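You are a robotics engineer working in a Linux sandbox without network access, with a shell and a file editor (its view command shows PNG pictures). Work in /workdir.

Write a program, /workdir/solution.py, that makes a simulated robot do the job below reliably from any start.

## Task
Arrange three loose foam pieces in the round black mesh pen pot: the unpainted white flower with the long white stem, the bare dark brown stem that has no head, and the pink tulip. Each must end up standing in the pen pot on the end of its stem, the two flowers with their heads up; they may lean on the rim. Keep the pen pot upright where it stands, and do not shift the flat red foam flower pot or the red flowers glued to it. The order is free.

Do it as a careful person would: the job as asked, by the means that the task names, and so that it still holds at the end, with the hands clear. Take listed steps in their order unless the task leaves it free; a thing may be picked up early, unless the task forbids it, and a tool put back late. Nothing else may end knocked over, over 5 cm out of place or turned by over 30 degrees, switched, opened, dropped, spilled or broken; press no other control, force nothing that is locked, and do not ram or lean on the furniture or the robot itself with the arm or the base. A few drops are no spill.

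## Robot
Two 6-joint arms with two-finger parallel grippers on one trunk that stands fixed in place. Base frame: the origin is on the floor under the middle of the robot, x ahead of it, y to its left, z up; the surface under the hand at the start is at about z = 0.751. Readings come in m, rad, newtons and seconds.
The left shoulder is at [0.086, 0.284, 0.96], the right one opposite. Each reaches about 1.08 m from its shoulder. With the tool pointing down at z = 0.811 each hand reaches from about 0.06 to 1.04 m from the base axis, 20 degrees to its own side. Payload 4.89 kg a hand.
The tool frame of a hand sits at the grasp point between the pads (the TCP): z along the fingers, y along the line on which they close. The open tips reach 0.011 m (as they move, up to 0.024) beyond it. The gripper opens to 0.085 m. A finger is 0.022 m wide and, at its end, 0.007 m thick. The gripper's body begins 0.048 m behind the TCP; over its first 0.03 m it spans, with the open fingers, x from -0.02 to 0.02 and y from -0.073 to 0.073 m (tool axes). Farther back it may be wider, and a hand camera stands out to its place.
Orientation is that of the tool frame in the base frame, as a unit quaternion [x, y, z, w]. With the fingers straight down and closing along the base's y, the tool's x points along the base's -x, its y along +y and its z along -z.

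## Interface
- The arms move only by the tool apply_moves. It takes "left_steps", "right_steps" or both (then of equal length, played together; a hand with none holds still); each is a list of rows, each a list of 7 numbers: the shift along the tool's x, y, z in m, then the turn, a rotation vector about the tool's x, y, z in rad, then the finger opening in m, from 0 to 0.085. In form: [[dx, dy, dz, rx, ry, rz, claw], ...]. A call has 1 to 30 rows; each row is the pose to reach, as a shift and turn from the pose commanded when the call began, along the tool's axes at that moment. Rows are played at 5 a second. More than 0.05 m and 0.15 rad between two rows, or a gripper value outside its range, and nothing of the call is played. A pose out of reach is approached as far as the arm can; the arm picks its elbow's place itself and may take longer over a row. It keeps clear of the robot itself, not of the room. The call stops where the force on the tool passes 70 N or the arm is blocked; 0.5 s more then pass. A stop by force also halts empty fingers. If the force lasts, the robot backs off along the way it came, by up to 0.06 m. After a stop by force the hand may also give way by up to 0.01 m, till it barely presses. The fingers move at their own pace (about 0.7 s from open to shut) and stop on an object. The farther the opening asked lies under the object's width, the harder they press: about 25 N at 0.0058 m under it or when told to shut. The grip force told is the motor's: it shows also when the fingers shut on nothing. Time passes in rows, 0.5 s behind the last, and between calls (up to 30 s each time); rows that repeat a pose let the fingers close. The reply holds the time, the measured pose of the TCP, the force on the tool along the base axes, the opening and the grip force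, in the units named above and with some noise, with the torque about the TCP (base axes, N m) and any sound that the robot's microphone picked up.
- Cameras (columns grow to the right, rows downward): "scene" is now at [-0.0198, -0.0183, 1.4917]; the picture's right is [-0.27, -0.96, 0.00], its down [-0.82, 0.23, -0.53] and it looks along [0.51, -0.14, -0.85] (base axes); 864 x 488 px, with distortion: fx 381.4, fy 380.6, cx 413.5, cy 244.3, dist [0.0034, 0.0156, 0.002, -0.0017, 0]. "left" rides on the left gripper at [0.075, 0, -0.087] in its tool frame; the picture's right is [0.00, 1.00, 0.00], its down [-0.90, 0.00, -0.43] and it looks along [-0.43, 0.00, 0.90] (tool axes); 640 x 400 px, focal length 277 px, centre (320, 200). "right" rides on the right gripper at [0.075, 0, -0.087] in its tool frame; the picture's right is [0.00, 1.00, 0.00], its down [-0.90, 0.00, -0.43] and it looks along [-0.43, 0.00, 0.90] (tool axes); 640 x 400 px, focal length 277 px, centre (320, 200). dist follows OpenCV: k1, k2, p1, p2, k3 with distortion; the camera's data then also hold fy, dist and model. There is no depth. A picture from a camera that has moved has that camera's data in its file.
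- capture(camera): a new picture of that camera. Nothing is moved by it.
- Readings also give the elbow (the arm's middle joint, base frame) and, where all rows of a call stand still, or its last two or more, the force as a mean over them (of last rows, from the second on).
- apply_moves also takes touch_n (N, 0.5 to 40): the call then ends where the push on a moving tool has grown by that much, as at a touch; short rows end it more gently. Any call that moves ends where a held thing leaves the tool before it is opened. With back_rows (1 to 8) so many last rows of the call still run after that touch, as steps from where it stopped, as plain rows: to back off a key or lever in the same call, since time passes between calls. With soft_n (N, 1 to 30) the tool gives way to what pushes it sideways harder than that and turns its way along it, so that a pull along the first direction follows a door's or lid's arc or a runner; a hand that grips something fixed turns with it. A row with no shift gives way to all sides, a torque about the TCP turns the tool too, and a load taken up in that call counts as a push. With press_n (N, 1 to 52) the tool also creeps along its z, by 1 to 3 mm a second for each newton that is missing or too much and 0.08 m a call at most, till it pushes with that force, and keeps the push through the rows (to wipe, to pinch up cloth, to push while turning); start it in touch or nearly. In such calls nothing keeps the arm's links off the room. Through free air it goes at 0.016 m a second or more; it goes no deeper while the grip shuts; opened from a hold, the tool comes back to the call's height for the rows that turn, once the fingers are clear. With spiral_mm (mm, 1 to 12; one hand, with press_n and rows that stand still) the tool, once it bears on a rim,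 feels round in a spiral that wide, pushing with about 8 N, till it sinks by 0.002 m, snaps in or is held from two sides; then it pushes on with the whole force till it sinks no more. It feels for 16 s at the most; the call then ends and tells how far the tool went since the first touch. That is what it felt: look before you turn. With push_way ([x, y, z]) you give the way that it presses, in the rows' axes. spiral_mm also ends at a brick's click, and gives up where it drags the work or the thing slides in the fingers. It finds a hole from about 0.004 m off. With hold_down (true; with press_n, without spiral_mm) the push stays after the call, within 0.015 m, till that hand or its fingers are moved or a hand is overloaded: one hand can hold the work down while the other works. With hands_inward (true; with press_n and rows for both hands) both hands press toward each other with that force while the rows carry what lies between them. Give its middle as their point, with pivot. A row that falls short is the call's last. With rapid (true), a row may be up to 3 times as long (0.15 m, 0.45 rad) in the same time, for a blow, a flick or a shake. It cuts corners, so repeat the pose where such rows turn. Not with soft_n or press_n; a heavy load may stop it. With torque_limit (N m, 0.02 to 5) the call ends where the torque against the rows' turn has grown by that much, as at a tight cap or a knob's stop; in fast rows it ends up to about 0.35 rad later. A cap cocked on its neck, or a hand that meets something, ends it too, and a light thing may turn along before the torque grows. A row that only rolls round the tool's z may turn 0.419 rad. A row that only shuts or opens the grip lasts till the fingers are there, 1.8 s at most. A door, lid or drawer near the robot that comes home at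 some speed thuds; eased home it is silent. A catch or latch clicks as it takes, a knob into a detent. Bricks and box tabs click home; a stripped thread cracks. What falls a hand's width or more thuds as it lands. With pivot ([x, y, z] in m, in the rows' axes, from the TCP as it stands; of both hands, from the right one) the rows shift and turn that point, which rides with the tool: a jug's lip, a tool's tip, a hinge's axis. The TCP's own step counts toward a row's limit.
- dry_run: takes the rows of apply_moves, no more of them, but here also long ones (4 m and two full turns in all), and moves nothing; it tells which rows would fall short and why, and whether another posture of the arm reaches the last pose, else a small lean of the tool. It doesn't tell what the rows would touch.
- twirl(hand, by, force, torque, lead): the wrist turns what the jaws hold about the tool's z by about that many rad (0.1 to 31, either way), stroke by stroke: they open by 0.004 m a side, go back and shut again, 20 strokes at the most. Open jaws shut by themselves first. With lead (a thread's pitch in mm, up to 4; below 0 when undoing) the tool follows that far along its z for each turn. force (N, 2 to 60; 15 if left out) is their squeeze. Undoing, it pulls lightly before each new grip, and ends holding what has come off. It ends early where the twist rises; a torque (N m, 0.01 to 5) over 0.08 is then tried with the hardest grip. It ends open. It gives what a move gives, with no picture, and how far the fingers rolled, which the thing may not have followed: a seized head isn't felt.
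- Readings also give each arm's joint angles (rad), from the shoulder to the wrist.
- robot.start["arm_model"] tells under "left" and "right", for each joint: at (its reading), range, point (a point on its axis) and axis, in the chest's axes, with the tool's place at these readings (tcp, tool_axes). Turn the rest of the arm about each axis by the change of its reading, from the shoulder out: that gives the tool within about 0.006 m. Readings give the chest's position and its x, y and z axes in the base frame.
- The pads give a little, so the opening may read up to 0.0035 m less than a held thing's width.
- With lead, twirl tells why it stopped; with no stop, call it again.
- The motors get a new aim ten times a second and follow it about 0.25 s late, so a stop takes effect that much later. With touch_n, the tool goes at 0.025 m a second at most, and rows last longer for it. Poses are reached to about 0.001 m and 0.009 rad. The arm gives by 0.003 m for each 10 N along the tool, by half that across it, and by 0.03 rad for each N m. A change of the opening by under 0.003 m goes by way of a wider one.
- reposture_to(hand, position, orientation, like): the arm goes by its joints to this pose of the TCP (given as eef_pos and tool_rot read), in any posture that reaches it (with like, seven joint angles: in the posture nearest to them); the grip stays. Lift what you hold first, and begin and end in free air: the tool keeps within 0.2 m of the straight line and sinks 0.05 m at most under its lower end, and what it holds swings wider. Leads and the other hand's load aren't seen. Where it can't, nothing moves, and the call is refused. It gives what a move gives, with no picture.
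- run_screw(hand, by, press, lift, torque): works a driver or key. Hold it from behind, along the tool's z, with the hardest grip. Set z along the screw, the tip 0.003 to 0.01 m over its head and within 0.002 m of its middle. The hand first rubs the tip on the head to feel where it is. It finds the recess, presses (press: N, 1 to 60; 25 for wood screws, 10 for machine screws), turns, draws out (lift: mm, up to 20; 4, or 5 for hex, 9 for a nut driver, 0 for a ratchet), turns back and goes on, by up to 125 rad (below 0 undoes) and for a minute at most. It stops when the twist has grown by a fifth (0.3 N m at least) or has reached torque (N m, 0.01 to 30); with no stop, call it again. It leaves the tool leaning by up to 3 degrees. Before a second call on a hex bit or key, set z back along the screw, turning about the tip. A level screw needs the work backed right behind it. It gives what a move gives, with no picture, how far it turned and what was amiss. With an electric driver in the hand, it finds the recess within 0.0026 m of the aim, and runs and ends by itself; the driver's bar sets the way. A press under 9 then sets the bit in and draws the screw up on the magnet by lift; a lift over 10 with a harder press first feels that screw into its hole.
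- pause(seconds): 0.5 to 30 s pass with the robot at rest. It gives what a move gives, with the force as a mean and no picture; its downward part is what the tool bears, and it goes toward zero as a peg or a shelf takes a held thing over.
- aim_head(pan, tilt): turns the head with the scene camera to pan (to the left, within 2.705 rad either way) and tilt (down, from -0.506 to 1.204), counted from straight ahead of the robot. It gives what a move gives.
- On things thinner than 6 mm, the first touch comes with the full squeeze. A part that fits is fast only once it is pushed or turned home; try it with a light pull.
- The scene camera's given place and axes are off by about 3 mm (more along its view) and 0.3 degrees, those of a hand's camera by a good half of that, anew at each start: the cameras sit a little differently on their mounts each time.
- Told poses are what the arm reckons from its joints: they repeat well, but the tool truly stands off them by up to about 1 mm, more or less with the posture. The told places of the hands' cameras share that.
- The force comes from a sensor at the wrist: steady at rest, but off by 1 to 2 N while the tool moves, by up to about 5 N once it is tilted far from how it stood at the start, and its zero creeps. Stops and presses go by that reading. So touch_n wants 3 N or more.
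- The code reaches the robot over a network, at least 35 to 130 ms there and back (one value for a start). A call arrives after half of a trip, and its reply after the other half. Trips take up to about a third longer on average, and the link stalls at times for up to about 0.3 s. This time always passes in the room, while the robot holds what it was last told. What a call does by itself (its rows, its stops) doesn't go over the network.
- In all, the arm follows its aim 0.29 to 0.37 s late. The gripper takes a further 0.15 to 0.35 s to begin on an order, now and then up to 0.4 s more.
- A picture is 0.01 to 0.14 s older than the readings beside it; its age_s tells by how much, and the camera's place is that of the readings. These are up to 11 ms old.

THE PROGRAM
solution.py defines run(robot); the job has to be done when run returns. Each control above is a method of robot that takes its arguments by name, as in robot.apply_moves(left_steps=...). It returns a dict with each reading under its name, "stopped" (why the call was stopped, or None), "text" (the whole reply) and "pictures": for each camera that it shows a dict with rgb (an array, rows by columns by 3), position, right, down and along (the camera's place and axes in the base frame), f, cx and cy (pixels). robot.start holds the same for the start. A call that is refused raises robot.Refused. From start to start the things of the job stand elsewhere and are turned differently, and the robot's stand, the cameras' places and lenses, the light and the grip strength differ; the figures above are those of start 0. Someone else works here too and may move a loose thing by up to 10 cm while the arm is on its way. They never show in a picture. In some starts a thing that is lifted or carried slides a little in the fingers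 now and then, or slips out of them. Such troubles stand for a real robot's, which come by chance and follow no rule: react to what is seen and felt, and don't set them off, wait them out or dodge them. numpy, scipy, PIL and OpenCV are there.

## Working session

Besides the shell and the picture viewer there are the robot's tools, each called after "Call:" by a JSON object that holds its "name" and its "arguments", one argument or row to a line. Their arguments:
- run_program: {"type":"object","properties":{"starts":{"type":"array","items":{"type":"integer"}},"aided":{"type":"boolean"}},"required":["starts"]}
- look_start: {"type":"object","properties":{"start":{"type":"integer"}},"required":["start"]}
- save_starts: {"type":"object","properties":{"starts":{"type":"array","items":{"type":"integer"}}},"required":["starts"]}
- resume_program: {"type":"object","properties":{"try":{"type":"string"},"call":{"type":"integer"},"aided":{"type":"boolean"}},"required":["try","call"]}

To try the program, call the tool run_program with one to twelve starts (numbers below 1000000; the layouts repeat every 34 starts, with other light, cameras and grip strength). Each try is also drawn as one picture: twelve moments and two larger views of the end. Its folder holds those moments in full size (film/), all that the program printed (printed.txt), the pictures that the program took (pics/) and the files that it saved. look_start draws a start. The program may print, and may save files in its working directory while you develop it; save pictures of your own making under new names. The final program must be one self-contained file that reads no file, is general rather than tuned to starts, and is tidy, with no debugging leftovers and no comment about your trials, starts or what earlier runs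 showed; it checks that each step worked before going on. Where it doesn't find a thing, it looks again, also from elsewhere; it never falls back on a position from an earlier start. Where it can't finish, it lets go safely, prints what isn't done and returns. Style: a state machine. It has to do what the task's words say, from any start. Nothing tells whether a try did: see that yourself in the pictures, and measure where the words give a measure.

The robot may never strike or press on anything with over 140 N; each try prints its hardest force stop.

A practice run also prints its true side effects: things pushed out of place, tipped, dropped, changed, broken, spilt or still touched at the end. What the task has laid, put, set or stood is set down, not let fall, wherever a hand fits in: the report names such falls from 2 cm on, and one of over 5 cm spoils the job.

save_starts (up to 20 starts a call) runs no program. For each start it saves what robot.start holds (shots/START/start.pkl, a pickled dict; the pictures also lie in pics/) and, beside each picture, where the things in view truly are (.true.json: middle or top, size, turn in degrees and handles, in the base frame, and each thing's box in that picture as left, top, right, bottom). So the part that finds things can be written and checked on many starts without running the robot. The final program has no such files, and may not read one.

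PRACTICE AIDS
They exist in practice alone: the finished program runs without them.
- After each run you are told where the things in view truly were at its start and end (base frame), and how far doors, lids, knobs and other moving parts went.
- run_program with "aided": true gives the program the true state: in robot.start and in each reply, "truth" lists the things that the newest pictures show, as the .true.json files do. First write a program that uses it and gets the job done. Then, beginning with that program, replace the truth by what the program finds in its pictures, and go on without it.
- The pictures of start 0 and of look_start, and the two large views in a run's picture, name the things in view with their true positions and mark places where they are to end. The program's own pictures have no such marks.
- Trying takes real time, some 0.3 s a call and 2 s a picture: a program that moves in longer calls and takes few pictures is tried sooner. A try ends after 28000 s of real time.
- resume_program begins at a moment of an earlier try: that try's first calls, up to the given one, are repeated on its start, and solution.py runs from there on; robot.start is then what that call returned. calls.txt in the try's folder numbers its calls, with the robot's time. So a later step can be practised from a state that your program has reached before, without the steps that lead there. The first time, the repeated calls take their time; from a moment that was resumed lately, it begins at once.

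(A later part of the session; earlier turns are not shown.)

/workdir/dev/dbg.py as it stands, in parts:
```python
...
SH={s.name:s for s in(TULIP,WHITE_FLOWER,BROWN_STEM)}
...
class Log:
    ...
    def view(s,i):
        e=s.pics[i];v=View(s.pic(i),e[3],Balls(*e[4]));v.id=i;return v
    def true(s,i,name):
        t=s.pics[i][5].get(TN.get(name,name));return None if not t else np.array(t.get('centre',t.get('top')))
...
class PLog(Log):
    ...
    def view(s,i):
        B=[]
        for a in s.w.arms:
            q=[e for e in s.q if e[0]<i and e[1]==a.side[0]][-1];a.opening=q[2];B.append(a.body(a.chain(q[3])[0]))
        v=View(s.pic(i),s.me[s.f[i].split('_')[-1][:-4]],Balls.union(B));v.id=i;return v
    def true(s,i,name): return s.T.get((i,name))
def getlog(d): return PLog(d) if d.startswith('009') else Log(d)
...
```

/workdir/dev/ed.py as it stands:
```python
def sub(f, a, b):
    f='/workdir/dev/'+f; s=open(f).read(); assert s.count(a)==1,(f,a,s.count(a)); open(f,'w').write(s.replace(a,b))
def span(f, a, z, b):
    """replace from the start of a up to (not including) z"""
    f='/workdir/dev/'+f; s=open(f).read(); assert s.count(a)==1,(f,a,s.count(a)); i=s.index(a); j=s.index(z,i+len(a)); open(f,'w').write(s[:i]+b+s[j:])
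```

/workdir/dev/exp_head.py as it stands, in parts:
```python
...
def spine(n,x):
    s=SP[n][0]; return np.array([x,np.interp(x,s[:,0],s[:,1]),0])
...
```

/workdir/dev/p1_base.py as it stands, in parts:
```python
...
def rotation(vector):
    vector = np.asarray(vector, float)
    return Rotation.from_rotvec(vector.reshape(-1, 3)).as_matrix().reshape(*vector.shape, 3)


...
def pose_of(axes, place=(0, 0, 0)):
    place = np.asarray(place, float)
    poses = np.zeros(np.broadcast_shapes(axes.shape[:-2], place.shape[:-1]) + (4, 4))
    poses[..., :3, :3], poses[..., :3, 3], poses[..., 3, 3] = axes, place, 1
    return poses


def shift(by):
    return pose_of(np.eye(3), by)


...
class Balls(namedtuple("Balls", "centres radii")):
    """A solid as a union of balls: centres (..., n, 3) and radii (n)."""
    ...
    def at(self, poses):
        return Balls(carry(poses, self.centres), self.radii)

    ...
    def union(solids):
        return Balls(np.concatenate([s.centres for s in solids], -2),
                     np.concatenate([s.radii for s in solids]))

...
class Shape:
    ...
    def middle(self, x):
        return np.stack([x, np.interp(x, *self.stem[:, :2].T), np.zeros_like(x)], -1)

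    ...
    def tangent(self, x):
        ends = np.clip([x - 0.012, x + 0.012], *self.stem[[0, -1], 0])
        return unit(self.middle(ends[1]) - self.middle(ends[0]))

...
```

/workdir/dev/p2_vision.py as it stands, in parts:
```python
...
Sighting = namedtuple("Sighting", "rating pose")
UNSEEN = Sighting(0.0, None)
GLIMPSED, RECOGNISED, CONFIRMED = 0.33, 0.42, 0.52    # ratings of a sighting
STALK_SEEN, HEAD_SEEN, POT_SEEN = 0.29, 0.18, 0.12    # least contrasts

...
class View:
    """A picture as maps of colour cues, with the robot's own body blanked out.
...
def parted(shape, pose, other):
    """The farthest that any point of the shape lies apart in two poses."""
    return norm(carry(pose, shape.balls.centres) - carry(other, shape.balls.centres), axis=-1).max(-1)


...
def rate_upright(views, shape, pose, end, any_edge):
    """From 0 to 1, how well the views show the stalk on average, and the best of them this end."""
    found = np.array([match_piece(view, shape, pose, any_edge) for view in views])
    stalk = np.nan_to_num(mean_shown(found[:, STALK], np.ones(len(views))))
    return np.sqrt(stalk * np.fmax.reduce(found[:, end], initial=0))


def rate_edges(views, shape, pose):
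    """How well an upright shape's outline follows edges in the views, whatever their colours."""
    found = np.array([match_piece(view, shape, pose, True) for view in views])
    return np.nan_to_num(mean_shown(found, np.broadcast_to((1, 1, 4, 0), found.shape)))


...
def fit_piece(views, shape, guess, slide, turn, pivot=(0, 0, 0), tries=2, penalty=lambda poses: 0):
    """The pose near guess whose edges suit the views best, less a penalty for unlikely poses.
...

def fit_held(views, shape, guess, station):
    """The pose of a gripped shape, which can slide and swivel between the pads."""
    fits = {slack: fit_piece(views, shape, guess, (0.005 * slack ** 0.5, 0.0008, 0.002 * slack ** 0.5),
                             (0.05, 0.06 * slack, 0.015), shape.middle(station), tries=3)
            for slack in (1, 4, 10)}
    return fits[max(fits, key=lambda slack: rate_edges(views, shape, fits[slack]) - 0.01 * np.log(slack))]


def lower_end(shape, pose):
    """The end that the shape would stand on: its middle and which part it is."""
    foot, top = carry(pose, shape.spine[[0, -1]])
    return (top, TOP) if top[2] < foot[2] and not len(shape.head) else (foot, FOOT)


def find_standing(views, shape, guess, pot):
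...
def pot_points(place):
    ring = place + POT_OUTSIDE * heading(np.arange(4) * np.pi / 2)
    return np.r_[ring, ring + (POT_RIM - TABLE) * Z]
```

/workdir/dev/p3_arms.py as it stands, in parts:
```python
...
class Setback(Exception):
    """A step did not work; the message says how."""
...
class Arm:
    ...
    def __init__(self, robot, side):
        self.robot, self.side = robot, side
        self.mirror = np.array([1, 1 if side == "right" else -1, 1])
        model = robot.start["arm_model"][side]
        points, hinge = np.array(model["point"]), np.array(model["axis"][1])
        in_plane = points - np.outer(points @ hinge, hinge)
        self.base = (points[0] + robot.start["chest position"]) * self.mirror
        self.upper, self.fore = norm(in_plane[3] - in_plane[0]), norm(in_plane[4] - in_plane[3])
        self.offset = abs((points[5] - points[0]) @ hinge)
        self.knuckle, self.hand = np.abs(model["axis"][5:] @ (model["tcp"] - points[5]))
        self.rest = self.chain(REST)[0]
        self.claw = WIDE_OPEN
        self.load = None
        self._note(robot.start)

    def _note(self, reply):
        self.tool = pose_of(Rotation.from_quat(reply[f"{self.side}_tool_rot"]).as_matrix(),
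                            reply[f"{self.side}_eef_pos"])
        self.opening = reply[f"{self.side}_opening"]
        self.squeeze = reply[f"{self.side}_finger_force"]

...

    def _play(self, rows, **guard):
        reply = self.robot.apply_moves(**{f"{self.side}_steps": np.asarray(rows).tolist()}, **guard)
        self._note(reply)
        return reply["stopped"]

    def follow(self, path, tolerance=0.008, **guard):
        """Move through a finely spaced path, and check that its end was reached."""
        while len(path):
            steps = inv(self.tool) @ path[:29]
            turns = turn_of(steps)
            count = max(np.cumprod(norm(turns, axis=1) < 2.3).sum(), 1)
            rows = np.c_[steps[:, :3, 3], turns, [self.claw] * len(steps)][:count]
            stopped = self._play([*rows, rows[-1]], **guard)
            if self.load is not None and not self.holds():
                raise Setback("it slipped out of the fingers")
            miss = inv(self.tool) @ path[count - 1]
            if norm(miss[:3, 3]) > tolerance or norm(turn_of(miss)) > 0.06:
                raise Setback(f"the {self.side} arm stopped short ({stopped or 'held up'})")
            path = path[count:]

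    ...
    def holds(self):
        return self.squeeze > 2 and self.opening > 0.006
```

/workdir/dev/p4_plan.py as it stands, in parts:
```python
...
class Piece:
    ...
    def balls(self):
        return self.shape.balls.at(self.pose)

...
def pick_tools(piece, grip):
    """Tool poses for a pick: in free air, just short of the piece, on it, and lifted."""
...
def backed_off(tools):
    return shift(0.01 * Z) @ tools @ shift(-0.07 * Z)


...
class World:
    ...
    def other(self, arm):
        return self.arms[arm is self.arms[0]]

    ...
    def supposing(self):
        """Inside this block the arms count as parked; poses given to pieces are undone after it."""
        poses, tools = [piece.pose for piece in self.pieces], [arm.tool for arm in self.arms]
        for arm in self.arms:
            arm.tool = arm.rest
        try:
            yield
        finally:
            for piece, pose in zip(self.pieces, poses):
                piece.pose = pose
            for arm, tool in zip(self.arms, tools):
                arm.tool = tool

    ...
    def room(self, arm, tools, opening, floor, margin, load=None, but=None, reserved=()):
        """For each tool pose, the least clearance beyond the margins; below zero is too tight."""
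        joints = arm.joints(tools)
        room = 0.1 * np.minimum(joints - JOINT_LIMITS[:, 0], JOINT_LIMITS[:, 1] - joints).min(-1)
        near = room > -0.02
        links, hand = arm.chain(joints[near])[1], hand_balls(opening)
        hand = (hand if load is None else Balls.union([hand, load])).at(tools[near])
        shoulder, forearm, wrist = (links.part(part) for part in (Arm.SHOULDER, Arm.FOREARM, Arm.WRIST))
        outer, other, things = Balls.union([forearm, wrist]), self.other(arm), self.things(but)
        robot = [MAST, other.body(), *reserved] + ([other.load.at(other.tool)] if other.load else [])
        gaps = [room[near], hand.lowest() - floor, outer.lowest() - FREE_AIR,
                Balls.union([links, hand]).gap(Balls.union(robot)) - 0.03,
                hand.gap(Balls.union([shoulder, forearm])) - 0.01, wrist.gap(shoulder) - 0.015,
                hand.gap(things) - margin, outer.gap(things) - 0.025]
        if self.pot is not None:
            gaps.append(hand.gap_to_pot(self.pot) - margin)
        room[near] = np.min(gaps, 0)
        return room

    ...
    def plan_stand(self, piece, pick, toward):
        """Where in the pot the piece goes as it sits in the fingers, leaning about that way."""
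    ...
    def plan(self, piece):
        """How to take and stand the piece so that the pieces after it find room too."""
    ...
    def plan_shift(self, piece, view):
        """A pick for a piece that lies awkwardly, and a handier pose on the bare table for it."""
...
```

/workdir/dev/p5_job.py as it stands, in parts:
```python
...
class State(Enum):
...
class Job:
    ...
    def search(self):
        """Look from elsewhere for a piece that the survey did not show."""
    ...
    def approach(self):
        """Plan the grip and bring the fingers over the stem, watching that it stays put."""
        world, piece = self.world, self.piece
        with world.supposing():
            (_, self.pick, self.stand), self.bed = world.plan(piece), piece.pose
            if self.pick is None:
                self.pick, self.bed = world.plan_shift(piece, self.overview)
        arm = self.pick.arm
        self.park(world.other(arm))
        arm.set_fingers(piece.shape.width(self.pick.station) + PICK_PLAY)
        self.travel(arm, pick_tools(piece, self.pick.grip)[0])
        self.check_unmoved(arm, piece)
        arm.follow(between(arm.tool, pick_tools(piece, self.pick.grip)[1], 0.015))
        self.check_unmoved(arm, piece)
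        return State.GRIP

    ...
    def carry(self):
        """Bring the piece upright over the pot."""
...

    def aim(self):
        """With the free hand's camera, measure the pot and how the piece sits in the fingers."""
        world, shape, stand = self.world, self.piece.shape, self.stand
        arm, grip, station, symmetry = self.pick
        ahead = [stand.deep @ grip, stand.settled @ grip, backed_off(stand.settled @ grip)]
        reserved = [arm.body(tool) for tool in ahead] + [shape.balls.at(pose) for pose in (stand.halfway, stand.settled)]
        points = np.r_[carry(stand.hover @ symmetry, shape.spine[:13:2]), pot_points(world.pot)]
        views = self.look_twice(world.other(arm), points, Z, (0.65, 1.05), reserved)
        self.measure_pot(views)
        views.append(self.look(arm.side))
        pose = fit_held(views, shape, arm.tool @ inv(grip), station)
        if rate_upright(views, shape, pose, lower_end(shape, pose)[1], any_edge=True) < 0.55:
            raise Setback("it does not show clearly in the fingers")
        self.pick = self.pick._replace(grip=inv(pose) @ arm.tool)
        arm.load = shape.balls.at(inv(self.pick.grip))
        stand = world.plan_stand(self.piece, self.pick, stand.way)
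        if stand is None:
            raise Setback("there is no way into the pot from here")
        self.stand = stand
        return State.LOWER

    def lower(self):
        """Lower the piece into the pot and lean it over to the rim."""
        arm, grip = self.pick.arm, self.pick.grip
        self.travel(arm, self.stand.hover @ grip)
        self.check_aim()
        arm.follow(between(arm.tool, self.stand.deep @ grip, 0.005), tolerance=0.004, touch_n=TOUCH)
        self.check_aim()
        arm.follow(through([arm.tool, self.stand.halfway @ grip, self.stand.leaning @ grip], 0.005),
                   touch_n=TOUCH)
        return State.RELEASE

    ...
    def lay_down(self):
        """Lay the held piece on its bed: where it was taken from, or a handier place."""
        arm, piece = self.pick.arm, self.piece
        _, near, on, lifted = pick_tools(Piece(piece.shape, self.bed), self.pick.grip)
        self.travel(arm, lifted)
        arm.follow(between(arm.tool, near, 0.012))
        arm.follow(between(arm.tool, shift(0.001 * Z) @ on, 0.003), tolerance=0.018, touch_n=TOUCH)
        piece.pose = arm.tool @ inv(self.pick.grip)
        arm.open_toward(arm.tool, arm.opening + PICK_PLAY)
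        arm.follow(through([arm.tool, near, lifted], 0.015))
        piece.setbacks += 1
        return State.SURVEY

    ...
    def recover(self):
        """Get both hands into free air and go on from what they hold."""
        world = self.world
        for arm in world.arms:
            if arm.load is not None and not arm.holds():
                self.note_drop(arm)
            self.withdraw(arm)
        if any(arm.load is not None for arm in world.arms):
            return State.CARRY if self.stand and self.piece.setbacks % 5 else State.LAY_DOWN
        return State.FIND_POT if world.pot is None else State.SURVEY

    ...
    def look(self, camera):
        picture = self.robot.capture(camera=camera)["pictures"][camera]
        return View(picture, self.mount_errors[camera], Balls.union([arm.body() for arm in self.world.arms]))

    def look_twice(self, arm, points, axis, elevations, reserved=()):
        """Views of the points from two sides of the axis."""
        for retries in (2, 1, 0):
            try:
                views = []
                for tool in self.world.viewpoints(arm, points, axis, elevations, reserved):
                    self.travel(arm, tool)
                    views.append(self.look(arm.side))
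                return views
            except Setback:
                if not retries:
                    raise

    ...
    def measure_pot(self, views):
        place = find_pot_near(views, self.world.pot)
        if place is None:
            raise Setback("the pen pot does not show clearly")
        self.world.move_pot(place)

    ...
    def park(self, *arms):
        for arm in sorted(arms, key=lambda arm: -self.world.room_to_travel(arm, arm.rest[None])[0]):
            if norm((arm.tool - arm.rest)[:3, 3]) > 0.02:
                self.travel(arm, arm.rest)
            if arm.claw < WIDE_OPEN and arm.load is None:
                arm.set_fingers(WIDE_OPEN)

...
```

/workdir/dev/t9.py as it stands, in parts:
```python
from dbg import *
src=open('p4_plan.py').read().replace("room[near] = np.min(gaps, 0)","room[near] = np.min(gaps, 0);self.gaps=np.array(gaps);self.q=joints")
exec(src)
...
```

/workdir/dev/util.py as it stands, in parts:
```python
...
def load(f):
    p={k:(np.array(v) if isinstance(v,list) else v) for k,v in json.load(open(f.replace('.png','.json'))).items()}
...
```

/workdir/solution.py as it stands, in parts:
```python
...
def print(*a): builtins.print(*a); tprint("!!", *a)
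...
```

```bash
cd /workdir/dev; cat > e.py <<'EOF'
from ed import *
sub('p3_arms.py','self._note(robot.start)','self.note(robot.start)')
sub('p3_arms.py','    def _note(self, reply):\n','    def note(self, reply):\n')
sub('p3_arms.py','        self._note(reply)\n','        self.note(reply)\n')
sub('p3_arms.py','''    def _play(self''','''    def reach_of_load(self):
        """The half disc before the fingers through which the load could swivel unnoticed."""
        grid = np.array(list(product(np.arange(-0.2, 0.21, 0.04), [0], np.arange(0, 0.21, 0.04))))
        grid = grid[norm(grid, axis=1) < norm(self.load.centres, axis=1).max()]
        return Balls(grid, np.full(len(grid), 0.02)).at(self.tool)

    def _play(self''')
sub('p3_arms.py','''            if self.load is not None and not self.holds():
                raise''','''            if self.lost_load():
                raise''')
sub('p3_arms.py','''        return self.squeeze > 2 and self.opening > 0.006
''','''        return self.squeeze > 2 and self.opening > 0.006

    def lost_load(self):
        return self.load is not None and not self.holds()
''')
sub('p4_plan.py','([other.load.at(other.tool)] if other.load else [])','([other.reach_of_load()] if other.load else [])')
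span('p2_vision.py','def fit_held','def lower_end','''def fit_held(views, shape, guess, station):
    """The pose of a gripped shape, which can slide and swivel between the pads."""
    pivot, best = shape.middle(station), UNSEEN
    for swivel, slack in [(0, 1), (0, 2)] + [(turn, 2) for turn in np.linspace(-1.35, 1.35, 10)]:
        pose = guess @ pose_of(rotation(swivel * Y), pivot) @ shift(-pivot)
        pose = fit_piece(views, shape, pose, (0.005 * slack, 0.0008, 0.002 * slack),
                         (0.05, 0.06 * slack, 0.015 + 0.05 * abs(swivel)), pivot, tries=1 if swivel else 3)
        rating = rate_edges(views, shape, pose) * (1 - 0.02 * slack - 0.1 * abs(swivel))
        if rating >= best.rating:
            best = Sighting(rating, pose)
    return best.pose


''')
sub('p2_vision.py','pose_of(rotation(swivel * Y), pivot)','pose_of(rotation(swivel * np.cross(Z, shape.tangent(station))), pivot)')
span('p5_job.py','    def aim(self)','    def lower(self)','''    def aim(self):
        """With the free hand's camera, measure the pot and how the piece sits in the fingers."""
        world, shape, stand = self.world, self.piece.shape, self.stand
        arm, grip, station, symmetry = self.pick
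        ahead = [stand.deep @ grip, stand.settled @ grip, backed_off(stand.settled @ grip)]
        reserved = [*map(arm.body, ahead), *map(shape.balls.at, (stand.halfway, stand.settled))]
        points = np.r_[carry(stand.hover @ symmetry, shape.spine[:13:2]), pot_points(world.pot)]
        views = self.look_twice(world.other(arm), points, Z, (0.65, 1.05), reserved)
        self.measure_pot(views)
        views.append(self.look(arm.side))
        believed = arm.tool @ inv(grip)
        pose = fit_held(views, shape, believed, station)
        if rate_edges(views, shape, pose) > HELD_SEEN:
            self.pick = self.pick._replace(grip=inv(pose) @ arm.tool)
            arm.load = shape.balls.at(inv(self.pick.grip))
        if parted(shape, pose, believed) > 0.05:
            raise Setback("it has swivelled in the fingers")
        if self.pick.grip is grip or rate_upright(views, shape, pose, lower_end(shape, pose)[1], True) < HELD_SEEN:
            raise Setback("it does not show clearly in the fingers")
        stand = world.plan_stand(self.piece, self.pick, stand.way)
        if stand is None:
            raise Setback("there is no way into the pot from here")
        self.stand = stand
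        return State.LOWER

''')
sub('p2_vision.py','STALK_SEEN, HEAD_SEEN, POT_SEEN = 0.29, 0.18, 0.12    # least contrasts','STALK_SEEN, HEAD_SEEN, HELD_SEEN, POT_SEEN = 0.29, 0.18, 0.52, 0.12    # least contrasts')
span('p5_job.py','        picture = self.robot.capture','    def look_twice','''        reply, arms = self.robot.capture(camera=camera), self.world.arms
        for arm in arms:
            arm.note(reply)
        body = Balls.union([arm.body() for arm in arms])
        return View(reply["pictures"][camera], self.mount_errors[camera], body)

''')
sub('p5_job.py','            if arm.load is not None and not arm.holds():\n','            if arm.lost_load():\n')
span('p5_job.py','            (_, self.pick, self.stand), self.bed','        arm = self.pick.arm\n        self.park(world.other(arm))','''            (_, self.pick, self.stand), bed = world.plan(piece), piece.pose
            if self.pick is None:
                self.pick, bed = world.plan_shift(piece, self.overview)
        self.bed = bed, pick_tools(Piece(piece.shape, bed), self.pick.grip)
''')
sub('p5_job.py','''        _, near, on, lifted = pick_tools(Piece(piece.shape, self.bed), self.pick.grip)
''','''        pose, (_, near, on, lifted) = self.bed
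''')
sub('p5_job.py','        piece.pose = arm.tool @ inv(self.pick.grip)\n        arm.open_toward','        piece.pose = pose\n        arm.open_toward')
EOF
python3 e.py; bash build.sh; grep -n "^ *Then\|eef_pos" /workdir/runs/013_start34/printed.txt | head -2; cat > t28.py <<'EOF'
from dbg import *
for d,n in [('009_start16','b'),('008_start2','b'),('008_start2','p'),('008_start2','w'),('012_start7','p'),('012_start23','p'),('012_start34','b'),('012_start26','b'),('012_start25','w'),('012_start13','w')]:
    L=getlog(d)
    for k,e in enumerate([e for e in L.ev if e[0]=='fit_held' and e[2][0]==n][:3]):
        sh=SH[e[2]];V=[L.view(i) for i in e[1]]
        if e[3] is None:
            if k: break
            st=.06*np.sign(e[5][2,0]);gs=[e[5]@pose_of(rotation(a*np.cross(Z,sh.tangent(st))),sh.middle(st))@shift(-sh.middle(st)) for a in np.linspace(-1.5,1.5,61)];g=max(gs,key=lambda p:abs(p[2,0]))
        else: g,st=e[3]
        t=time.process_time();P=fit_held(V,sh,g,st);print(d[1:3],d[9:],n,len(V),f'moved {parted(sh,P,g)*1000:.0f} r {rate_edges(V,sh,P):.2f}',((P[:3,3]-L.true(e[1][-1],e[2]))*1000).round(),end=' | ')
    print(f'{time.process_time()-t:.1f}s')
EOF
export OMP_NUM_THREADS=1 OPENBLAS_NUM_THREADS=1; (python3 t28.py;timeout 400 python3 t8.py 1 0 > o2.txt 2>&1) & timeout 560 python3 t8.py 0 0 > o1.txt 2>&1; wait; grep -hE "FAIL|Error|s\)" o1.txt o2.txt; cat o1.txt o2.txt | python3 -c "
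import sys,re,numpy as np
A=np.array([[float(x) for x in (m[1]+' '+m[2]+' '+m[3]).split()] for l in sys.stdin for m in [re.search(r' o(\d+)\S* az \[(.*?)\] d \[(.*?)\]',l)] if m])
print(len(A),np.percentile(np.c_[A[:,0],np.abs(np.sin(np.radians(A[:,1]-A[:,2]))),A[:,3:]],(0,10,50,90,100),0).round(2))"
```

```text
1618 ../solution.py
09 16 b 3 moved 139 r 0.68 [ 4.  3. -2.] | 2.0s
   brown v10 v14 left tilt 0.60 A0 st -0.08 1.9s appr9 carry27 score 26.5 handaz 89 o20 FAIL the right arm has no clear way 3.1s
   pink  v14 v11 right tilt 0.60 A0 st -0.018 1.3s appr39 carry24 score 23.1 handaz -95 o10 o32(0.8s) az [ 58. 151.] d [0.27 0.28] align1 v7 v6 park10 park14 2.7s
   white v10 v12 right tilt 0.60 A0 st 0.03 0.4s appr17 carry29 score 23.4 handaz -97 o21 FAIL the left arm has no clear way 2.0s
   brown v10 v11 left tilt 0.45 A0 st 0.06 2.2s appr13 carry23 score 24.0 handaz 91 o13 FAIL the right arm has no clear way 3.5s
   brown v12 v12 left tilt 0.45 A0 st -0.06 2.2s appr14 carry18 score 26.5 handaz 85 o13 FAIL the right arm has no clear way 3.4s
   white v16 v10 right tilt 0.60 A0 st 0.03 0.6s appr18 carry16 score 25.4 handaz -83 o11 FAIL the left arm has no clear way 2.0s
   white v10 v10 right tilt 0.45 A0 st 0.03 0.7s appr13 FAIL no stand 0.9s
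   white v15 v12 right tilt 0.10 A0 st 0.03 0.2s appr12 carry24 score -0.1 handaz 94 o30 FAIL the left arm has no clear way 1.9s
   white v10 v25 right tilt 0.60 A0 st 0.03 0.5s appr39 carry18 score 22.0 handaz -122 o7 o30(0.9s) az [123.  43.] d [0.33 0.27] align3 v7 v8 park22 park19 1.9s
   white v9 v11 right tilt 0.60 A0 st 0.03 0.3s appr13 carry28 score 17.5 handaz -85 o13 FAIL the left arm has no clear way 1.4s
94 [[ 6.    0.81  0.25  0.25]
 [ 9.    0.85  0.26  0.26]
 [16.    0.91  0.29  0.28]
 [31.    1.    0.34  0.32]
 [43.    1.    0.39  0.43]]Traceback (most recent call last):
  File "/workdir/dev/t28.py", line 9, in <module>
    else: g,st=e[3]
          ^^^^
ValueError: too many values to unpack (expected 2)
```

```bash
cd /workdir/dev && wc -l p*.py && cat p1_base.py p3_arms.py
```

```text
  274 p1_base.py
  395 p2_vision.py
  157 p3_arms.py
  338 p4_plan.py
  385 p5_job.py
 1549 total
"""Stand a pink tulip, a white flower and a bare brown stem in a mesh pen pot.

Each piece is found by fitting its outline to the pictures and is gripped gently by
its stem. Over the pot the free hand's camera measures how it sits in the fingers.
It is then lowered beside the pieces already there, leant on the rim and let go.
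The state machine is the class Job at the end of the file.

Lengths are in m, angles in rad, and a pose is a 4 x 4 matrix (or a stack of them).
"""
from collections import namedtuple
from contextlib import contextmanager
from dataclasses import dataclass, field
from enum import Enum, auto
from itertools import product

import cv2
import numpy as np
from numpy.linalg import inv, norm
from scipy.spatial.transform import Rotation

SIDES = ("left", "right")
X, Y, Z = np.eye(3)

TABLE = 0.750
CLUTTER_TOP = TABLE + 0.105
POT_FLOOR = TABLE + 0.004
POT_RIM = TABLE + 0.098
POT_INSIDE = 0.037
POT_OUTSIDE = 0.040

WIDE_OPEN = 0.085
FINGER_HALF_WIDTH = 0.011

RANDOM = np.random.default_rng(0)


# ---------------------------------------------------------------------- geometry

def unit(v):
    return v / np.maximum(norm(v, axis=-1, keepdims=True), 1e-12)


def dot(a, b):
    return np.sum(a * b, axis=-1)


def heading(angle):
    """Level unit vector at this angle from the x axis."""
    return np.stack([np.cos(angle), np.sin(angle), np.zeros_like(angle)], -1)


def rotation(vector):
    vector = np.asarray(vector, float)
    return Rotation.from_rotvec(vector.reshape(-1, 3)).as_matrix().reshape(*vector.shape, 3)


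def turn_of(poses):
    """Rotation vector of each pose."""
    turns = Rotation.from_matrix(poses[..., :3, :3].reshape(-1, 3, 3)).as_rotvec()
    return turns.reshape(*poses.shape[:-2], 3)


def pose_of(axes, place=(0, 0, 0)):
    place = np.asarray(place, float)
    poses = np.zeros(np.broadcast_shapes(axes.shape[:-2], place.shape[:-1]) + (4, 4))
    poses[..., :3, :3], poses[..., :3, 3], poses[..., 3, 3] = axes, place, 1
    return poses


def shift(by):
    return pose_of(np.eye(3), by)


def carry(poses, points):
    """Points (n, 3) given in the frame of each pose, as (..., n, 3) in the outer frame."""
    return points @ np.swapaxes(poses[..., :3, :3], -1, -2) + poses[..., None, :3, 3]


def between(start, end, step=0.04, turn=0.11):
    """Evenly spaced poses from just after start up to end."""
    change = inv(start) @ end
    slide, twist = change[:3, 3], turn_of(change)
    count = int(max(norm(slide) / step, norm(twist) / turn)) + 1
    share = np.arange(1, count + 1)[:, None] / count
    return start @ pose_of(rotation(share * twist), share * slide)


def through(poses, step=0.04, turn=0.11):
    """A finely spaced path that starts after the first pose and visits the others."""
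    return np.concatenate([between(a, b, step, turn) for a, b in zip(poses, poses[1:])])


class Balls(namedtuple("Balls", "centres radii")):
    """A solid as a union of balls: centres (..., n, 3) and radii (n)."""

    def part(self, which):
        return Balls(self.centres[..., which, :], self.radii[which])

    def at(self, poses):
        return Balls(carry(poses, self.centres), self.radii)

    def grown(self, by):
        return Balls(self.centres, self.radii + by)

    @staticmethod
    def union(solids):
        return Balls(np.concatenate([s.centres for s in solids], -2),
                     np.concatenate([s.radii for s in solids]))

    def lowest(self):
        return np.min(self.centres[..., 2] - self.radii, -1)

    def gap(self, other):
        a, b = self.centres.astype(np.float32), other.centres.astype(np.float32)
        squares = a @ np.swapaxes(-2 * b, -1, -2)
        squares += dot(a, a)[..., :, None]
        squares += dot(b, b)[..., None, :]
        apart = np.sqrt(np.abs(squares)) - other.radii.astype(np.float32)
        return np.min(apart.min(-1) - self.radii, -1)

    def gap_to_pot(self, pot):
        beside = norm(self.centres[..., :2] - pot[:2], axis=-1) - POT_OUTSIDE
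        above = self.centres[..., 2] - POT_RIM
        outside = np.hypot(np.maximum(beside, 0), np.maximum(above, 0))
        return np.min(outside + np.minimum(np.maximum(beside, above), 0) - self.radii, -1)


def climb(score, spread, rounds=14, crowd=160):
    """Maximise score(steps) near the zero step by the cross-entropy method."""
    spread = np.asarray(spread, float)
    middle, scatter = np.zeros(len(spread)), np.eye(len(spread))
    for number in range(rounds):
        tried = RANDOM.multivariate_normal(middle, scatter, crowd * (3 if number < 2 else 1))
        best = tried[np.argsort(-score(tried * spread))[:crowd // 8]]
        scatter = 0.25 * scatter + 0.75 * (best - middle).T @ (best - middle) / len(best)
        middle = best.mean(0)
    return middle * spread


# ------------------------------------------------------------------------ shapes

PALE, PAINT, PINK, ROSY, MESH, WOOD = range(6)    # the colour cues of a View
FOOT, TOP, STALK, WEAKEST = range(4)              # the parts of an outline; see match_piece
FLIPS = pose_of(rotation(np.pi * np.array([0 * Z, Z, X, Y])))    # the last two: face down


class Shape:
    """A flat foam cut-out: x runs from foot to top, z out of the front face.

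    It is given in mm: the stem as rows of (x, y, width), the head as a polygon, and the
    places for a grip as values of x.
    """

    def __init__(self, name, stem, thickness, front, grips, head=(), head_cue=PALE):
        self.name, self.front, self.head_cue = name, front, head_cue
        self.stem = np.array(stem) / 1000
        self.head = np.array([(x, y, 0) for x, y in head]).reshape(-1, 3) / 1000
        self.thickness = thickness / 1000
        self.grips = np.array(grips) / 1000
        first, last = self.stem[[0, -1], 0]
        self.stations = np.linspace(first, last, round((last - first) / 0.01) + 1)
        self.spine = self.middle(self.stations)
        self.symmetries = FLIPS[:1] if len(head) else FLIPS[[0, 3]]
        self.ends = [(first, -self.tangent(first), FOOT)]
        if not len(head):
            self.ends.append((last, self.tangent(last), TOP))
        self.balls = self._fill()
        self.outline = self._trace()

    def middle(self, x):
        return np.stack([x, np.interp(x, *self.stem[:, :2].T), np.zeros_like(x)], -1)

    def width(self, x):
        return np.interp(x, *self.stem[:, ::2].T)

    def tangent(self, x):
        ends = np.clip([x - 0.012, x + 0.012], *self.stem[[0, -1], 0])
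        return unit(self.middle(ends[1]) - self.middle(ends[0]))

    def stance(self):
        """The pose with the foot at the origin, the lower stem upright and its bend toward x."""
        up = unit(self.spine[11] - self.spine[0])
        across = unit(np.cross(up, self.spine[-1] - self.spine[0]))
        return inv(pose_of(np.c_[np.cross(across, up), across, up], self.spine[0]))

    def _fill(self):
        stalk = Balls(self.spine, self.width(self.stations) / 2)
        if not len(self.head):
            return stalk
        centre = (self.head.min(0) + self.head.max(0)) / 2
        ring = np.vstack([centre + 0.7 * (self.head[::2] - centre), centre])
        return Balls.union([stalk, Balls(ring, np.full(len(ring), 0.013))])

    def _trace(self):
        """Outline samples: points, outward normals, room behind the edge, weights, parts.

        Each side of the stalk is four stretches, which are numbered from STALK on.
        """
        samples, stations = [], self.stations[1:-1]
        for (index, x), side in product(enumerate(stations), (0, 1)):
            out = (-1) ** side * np.cross(Z, self.tangent(x))
            stretch = STALK + 4 * side + 4 * index // len(stations)
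            samples.append((self.middle(x) + out * self.width(x) / 2, out, self.width(x), 1, stretch))
        for a, b in zip(self.head, self.head[1:]):
            count = int(norm(b - a) / 0.014) + 1
            for share in (np.arange(count) + 0.5) / count:
                samples.append((a + share * (b - a), np.cross(Z, unit(b - a)), 0.012, 0.7, TOP))
        return [np.array(column) for column in zip(*samples)]

    def probes(self, eye, focal):
        """Point pairs that straddle the edges which show from this eye (shape's frame).

        Returns inner points, outer points, the cue that should be stronger at the inner
        one, weights and parts. A face that is only a pixel or two wide counts less.
        """
        face_cue = self.front if eye[2] > 0 else PALE
        groups = [*self._side_probes(eye, focal, face_cue), *self._end_probes(eye, focal, face_cue)]
        edges, reaches, cues, bands, weights, parts = (np.concatenate(column) for column in zip(*groups))
        weights = weights * np.clip(bands * focal / norm(eye - edges, axis=1) / 3 - 0.4, 0, 1)
        return [column[weights > 0] for column in (edges - reaches, edges + reaches, cues, weights, parts)]

    def _side_probes(self, eye, focal, face_cue):
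        points, normals, room, weights, parts = self.outline
        face_cues, flank_cues = (np.where(parts == TOP, self.head_cue, cue) for cue in (face_cue, PALE))
        plain = face_cues == flank_cues
        points = points + np.copysign(self.thickness / 2, eye[2]) * Z
        rays = eye - points
        across = unit(np.cross(np.cross(Z, normals), rays))
        across *= np.where(dot(across, normals) < 0, -1, 1)[:, None]
        face = room * dot(across, normals)
        depth = self.thickness * np.abs(across[:, 2])
        flank = depth * (dot(rays, normals) > 0)
        edges = [(plain * flank, 1, face + plain * depth, face_cues),
                 (flank, 1, ~plain * flank, flank_cues),
                 (0 * flank, -1, ~plain * flank, flank_cues)]
        for (offset, way, band, cues), share in product(edges, (0, 0.2, 0.42)):
            reach = way * np.maximum(share * band, 0.9 * norm(rays, axis=1) / focal)
            yield points + offset[:, None] * across, reach[:, None] * across, cues, band, weights, parts

    def _end_probes(self, eye, focal, face_cue):
        for x, way, part in self.ends:
            ray, width = eye - self.middle(x), self.width(x)
            aside = unit(ray - dot(ray, way) * way)
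            faces = [(Z * self.thickness / 2, width, face_cue),
                     (np.cross(Z, way) * width / 2, self.thickness, PALE)]
            for (out, breadth, cue), reach in product(faces, (1.2 * norm(ray) / focal, 0.004, 0.01)):
                facing = dot(aside, unit(out))
                far_edge = cue == PALE and dot(ray, way) > 0
                edge = self.middle(x) + np.sign(-facing if far_edge else facing) * out
                yield [edge], [reach * way], [cue], [breadth * abs(facing)], [4], [part]


TULIP = Shape(
    "pink tulip", thickness=12, front=PAINT, head_cue=PINK, grips=(-18, 10),
    stem=[(-174, 27.8, 14.5), (-130, 28.7, 15), (-85, 29, 15.5), (-55, 26.9, 16),
          (-25, 22.4, 16.5), (5, 17, 17), (35, 11, 17), (65, 5.6, 17), (83, 2.9, 17)],
    head=[(86, 12.5), (93.5, 20.6), (107, 25.1), (122, 26.3), (140, 24.5), (155, 21.5),
          (172.4, 19.1), (164.3, 10.1), (172.4, -0.4), (162, -9.4), (168, -19.6),
          (157, -28.3), (160.4, -38.8), (140, -37), (122, -34), (104, -28.6), (92, -20.5),
          (84.5, -10)])
WHITE_FLOWER = Shape(
    "white flower", thickness=10, front=PALE, grips=(30, 55, -5),
    stem=[(-166, -9.1, 13.5), (-130, -13.6, 13.5), (-100, -16, 13.5), (-70, -17.5, 13.5),
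          (-40, -18.1, 13.5), (-10, -17.2, 13.5), (20, -14.8, 13.5), (50, -11.5, 13.5),
          (92, -6.4, 13.5)],
    head=[(92, 0.5), (96.5, 12.5), (104, 20), (119, 27), (134, 31.4), (148, 37), (125, 17),
          (163, 16.7), (132, 3.8), (149, 3), (168, -1.3), (131, -9.4), (146, -12),
          (165.5, -19.6), (131.6, -23), (153, -37.3), (135.5, -33), (119, -32.8),
          (104, -27.4), (93.5, -14.5)])
BROWN_STEM = Shape(
    "brown stem", thickness=10, front=PAINT, grips=(60, 80),
    stem=[(x, 14 * (1 - (x / 110) ** 2), 14.5) for x in np.linspace(-110, 110, 13)])


# -------------------------------------------------------------------------- arms

HAND_CAMERA = pose_of(rotation(-0.444 * Y) @ rotation(np.pi / 2 * Z), (0.075, 0, -0.087))
JOINT_LIMITS = np.array([(-1.9, 1.7), (-0.75, 1.5), (0.35, 2.72), (-1.0, 4.6), (0.35, 2.79),
                         (-2.96, 2.96)])
REST = np.array([-0.12, -0.4, 1.65, 1.25, np.pi / 2, 0])    # raised, so that the head sees the table
SQUEEZE = 17             # N; foam does not bear the gripper's full force
GRIP_STIFFNESS = 5500    # N for each m that the opening asked lies under the width, at most
MOST_UNDER = 0.0048      # a little farther under the width, the full force sets in
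MAST = Balls(np.linspace((-0.08, 0, 0.8), (-0.06, 0, 1.5), 8), np.full(8, 0.1))


class Setback(Exception):
    """A step did not work; the message says how."""


def fingertip(opening):
    """How far the fingers reach beyond the TCP."""
    return np.sqrt(0.057 ** 2 - (opening / 2 - 0.005) ** 2) - 0.033


def hand_balls(opening):
    """The gripper and its camera in the tool frame."""
    half, tip = opening / 2, fingertip(opening)
    finger = [(x, half + 0.0035, tip - back, 0.006)
              for x, back in product((-0.006, 0.006), (0.005, 0.017, 0.029))]
    finger += [(0, half + 0.013, tip - 0.045, 0.015), (0, half / 2 + 0.03, -0.042, 0.02),
               (0, 0.047, -0.07, 0.023)]
    balls = np.array([(x, side * y, z, radius) for x, y, z, radius in finger for side in (1, -1)]
                     + [(0, 0, -0.09, 0.04), (0, 0, -0.13, 0.045), (0, 0, -0.175, 0.045),
                        (0.08, 0, -0.098, 0.032), (0.055, 0, -0.13, 0.025)])
    return Balls(balls[:, :3], balls[:, 3])


class Arm:
    """One arm: its kinematics, its latest readings and its motions."""

    SHOULDER, FOREARM, WRIST = slice(0, 10), slice(10, 18), slice(18, 21)
    RADII = np.array([0.08] * 3 + [0.088] + [0.062] * 5 + [0.088]
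                     + [0.07] + [0.05] * 6 + [0.056] + [0.05, 0.064, 0.064])

    def __init__(self, robot, side):
        self.robot, self.side = robot, side
        self.mirror = np.array([1, 1 if side == "right" else -1, 1])
        model = robot.start["arm_model"][side]
        points, hinge = np.array(model["point"]), np.array(model["axis"][1])
        in_plane = points - np.outer(points @ hinge, hinge)
        self.base = (points[0] + robot.start["chest position"]) * self.mirror
        self.upper, self.fore = norm(in_plane[3] - in_plane[0]), norm(in_plane[4] - in_plane[3])
        self.offset = abs((points[5] - points[0]) @ hinge)
        self.knuckle, self.hand = np.abs(model["axis"][5:] @ (model["tcp"] - points[5]))
        self.rest = self.chain(REST)[0]
        self.claw = WIDE_OPEN
        self.load = None
        self.note(robot.start)

    def note(self, reply):
        self.tool = pose_of(Rotation.from_quat(reply[f"{self.side}_tool_rot"]).as_matrix(),
                            reply[f"{self.side}_eef_pos"])
        self.opening = reply[f"{self.side}_opening"]
        self.squeeze = reply[f"{self.side}_finger_force"]

    def joints(self, tools):
        """Joint angles, elbow up, for each tool pose; a pose out of reach breaks a limit."""
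        x, z, place = (tools[..., :3, column] * self.mirror for column in (0, 2, 3))
        wrist = place - self.hand * z - self.base
        swing = np.arctan2(wrist[..., 1], wrist[..., 0]) - np.arcsin(
            np.minimum(self.offset / norm(wrist[..., :2], axis=-1), 1))
        ahead, inward = heading(swing), heading(swing + np.pi / 2)
        link = unit(np.cross(z, inward))
        end = wrist - self.knuckle * link
        out, up = dot(end, ahead), end[..., 2]
        elbow = np.arccos(np.clip((out ** 2 + up ** 2 - self.upper ** 2 - self.fore ** 2)
                                  / (2 * self.upper * self.fore), -1, 1))
        lift = np.arctan2(out, up) - np.arctan2(self.fore * np.sin(elbow),
                                                self.upper + self.fore * np.cos(elbow))
        pitch = (lift + elbow + np.arctan2(link[..., 2], dot(link, ahead)) + 1.3) % (2 * np.pi) - 1.3
        yaw = np.arccos(np.clip(dot(z, inward), -1, 1))
        roll = np.arctan2(-dot(x, np.cross(z, link)), -dot(x, link))
        return np.stack([swing, lift, elbow, pitch, yaw, roll], -1)

    def chain(self, joints):
        """The tool pose and the arm's links for each set of joint angles."""
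        swing, lift, elbow, pitch, yaw, roll = np.moveaxis(joints[..., None], -2, 0)
        ahead, inward = heading(swing[..., 0]), heading(swing[..., 0] + np.pi / 2)
        upper, fore, link = (ahead * np.sin(angle) + Z * np.cos(angle)
                             for angle in (lift, lift + elbow, lift + elbow - pitch + np.pi / 2))
        z = np.cross(inward, link) * np.sin(yaw) + inward * np.cos(yaw)
        x = -link * np.cos(roll) - np.cross(z, link) * np.sin(roll)
        base, aside = self.base + 0 * ahead, self.offset * inward
        bend = base + self.upper * upper
        end = bend + self.fore * fore
        wrist = end + aside + self.knuckle * link
        centres = np.stack([*np.linspace(base - 0.12 * Z, base, 3),
                            *np.linspace(base + aside, bend + aside, 7), *np.linspace(bend, end, 8),
                            end + aside / 2, end + aside, wrist], -2)
        x, z, place = (v * self.mirror for v in (x, z, wrist + self.hand * z))
        return (pose_of(np.stack([x, np.cross(z, x), z], -1), place),
                Balls(centres * self.mirror, self.RADII))

    def body(self, tool=None):
        tool = self.tool if tool is None else tool
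        return Balls.union([self.chain(self.joints(tool))[1], hand_balls(self.opening).at(tool)])

    def reach_of_load(self):
        """The half disc before the fingers through which the load could swivel unnoticed."""
        grid = np.array(list(product(np.arange(-0.2, 0.21, 0.04), [0], np.arange(0, 0.21, 0.04))))
        grid = grid[norm(grid, axis=1) < norm(self.load.centres, axis=1).max()]
        return Balls(grid, np.full(len(grid), 0.02)).at(self.tool)

    def _play(self, rows, **guard):
        reply = self.robot.apply_moves(**{f"{self.side}_steps": np.asarray(rows).tolist()}, **guard)
        self.note(reply)
        return reply["stopped"]

    def follow(self, path, tolerance=0.008, **guard):
        """Move through a finely spaced path, and check that its end was reached."""
        while len(path):
            steps = inv(self.tool) @ path[:29]
            turns = turn_of(steps)
            count = max(np.cumprod(norm(turns, axis=1) < 2.3).sum(), 1)
            rows = np.c_[steps[:, :3, 3], turns, [self.claw] * len(steps)][:count]
            stopped = self._play([*rows, rows[-1]], **guard)
            if self.lost_load():
                raise Setback("it slipped out of the fingers")
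            miss = inv(self.tool) @ path[count - 1]
            if norm(miss[:3, 3]) > tolerance or norm(turn_of(miss)) > 0.06:
                raise Setback(f"the {self.side} arm stopped short ({stopped or 'held up'})")
            path = path[count:]

    def set_fingers(self, opening):
        self.claw = float(opening)
        self._play([[0, 0, 0, 0, 0, 0, self.claw]] * 3)

    def pinch(self, width):
        """Close lightly on something of about this width, then bring the squeeze up."""
        self.set_fingers(width - 0.002)
        for _ in range(3):
            claw = max(self.claw - (SQUEEZE - self.squeeze) / GRIP_STIFFNESS, self.opening - MOST_UNDER)
            if abs(claw - self.claw) > 0.0005 and abs(self.opening - width) < 0.004:
                self.set_fingers(claw)
        if not self.holds() or abs(self.opening - width) > 0.004:
            raise Setback("the fingers did not close on its stem")

    def open_toward(self, goal, opening):
        """Open the fingers little by little on the short way to the goal."""
        step, self.claw, self.load = inv(self.tool) @ goal, float(opening), None
        rows = np.linspace([0] * 6 + [self.opening], [*step[:3, 3], *turn_of(step), opening], 7)
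        self._play([rows[1], rows[1], *rows[1:], rows[-1]])

    def holds(self):
        return self.squeeze > 2 and self.opening > 0.006

    def lost_load(self):
        return self.load is not None and not self.holds()
```

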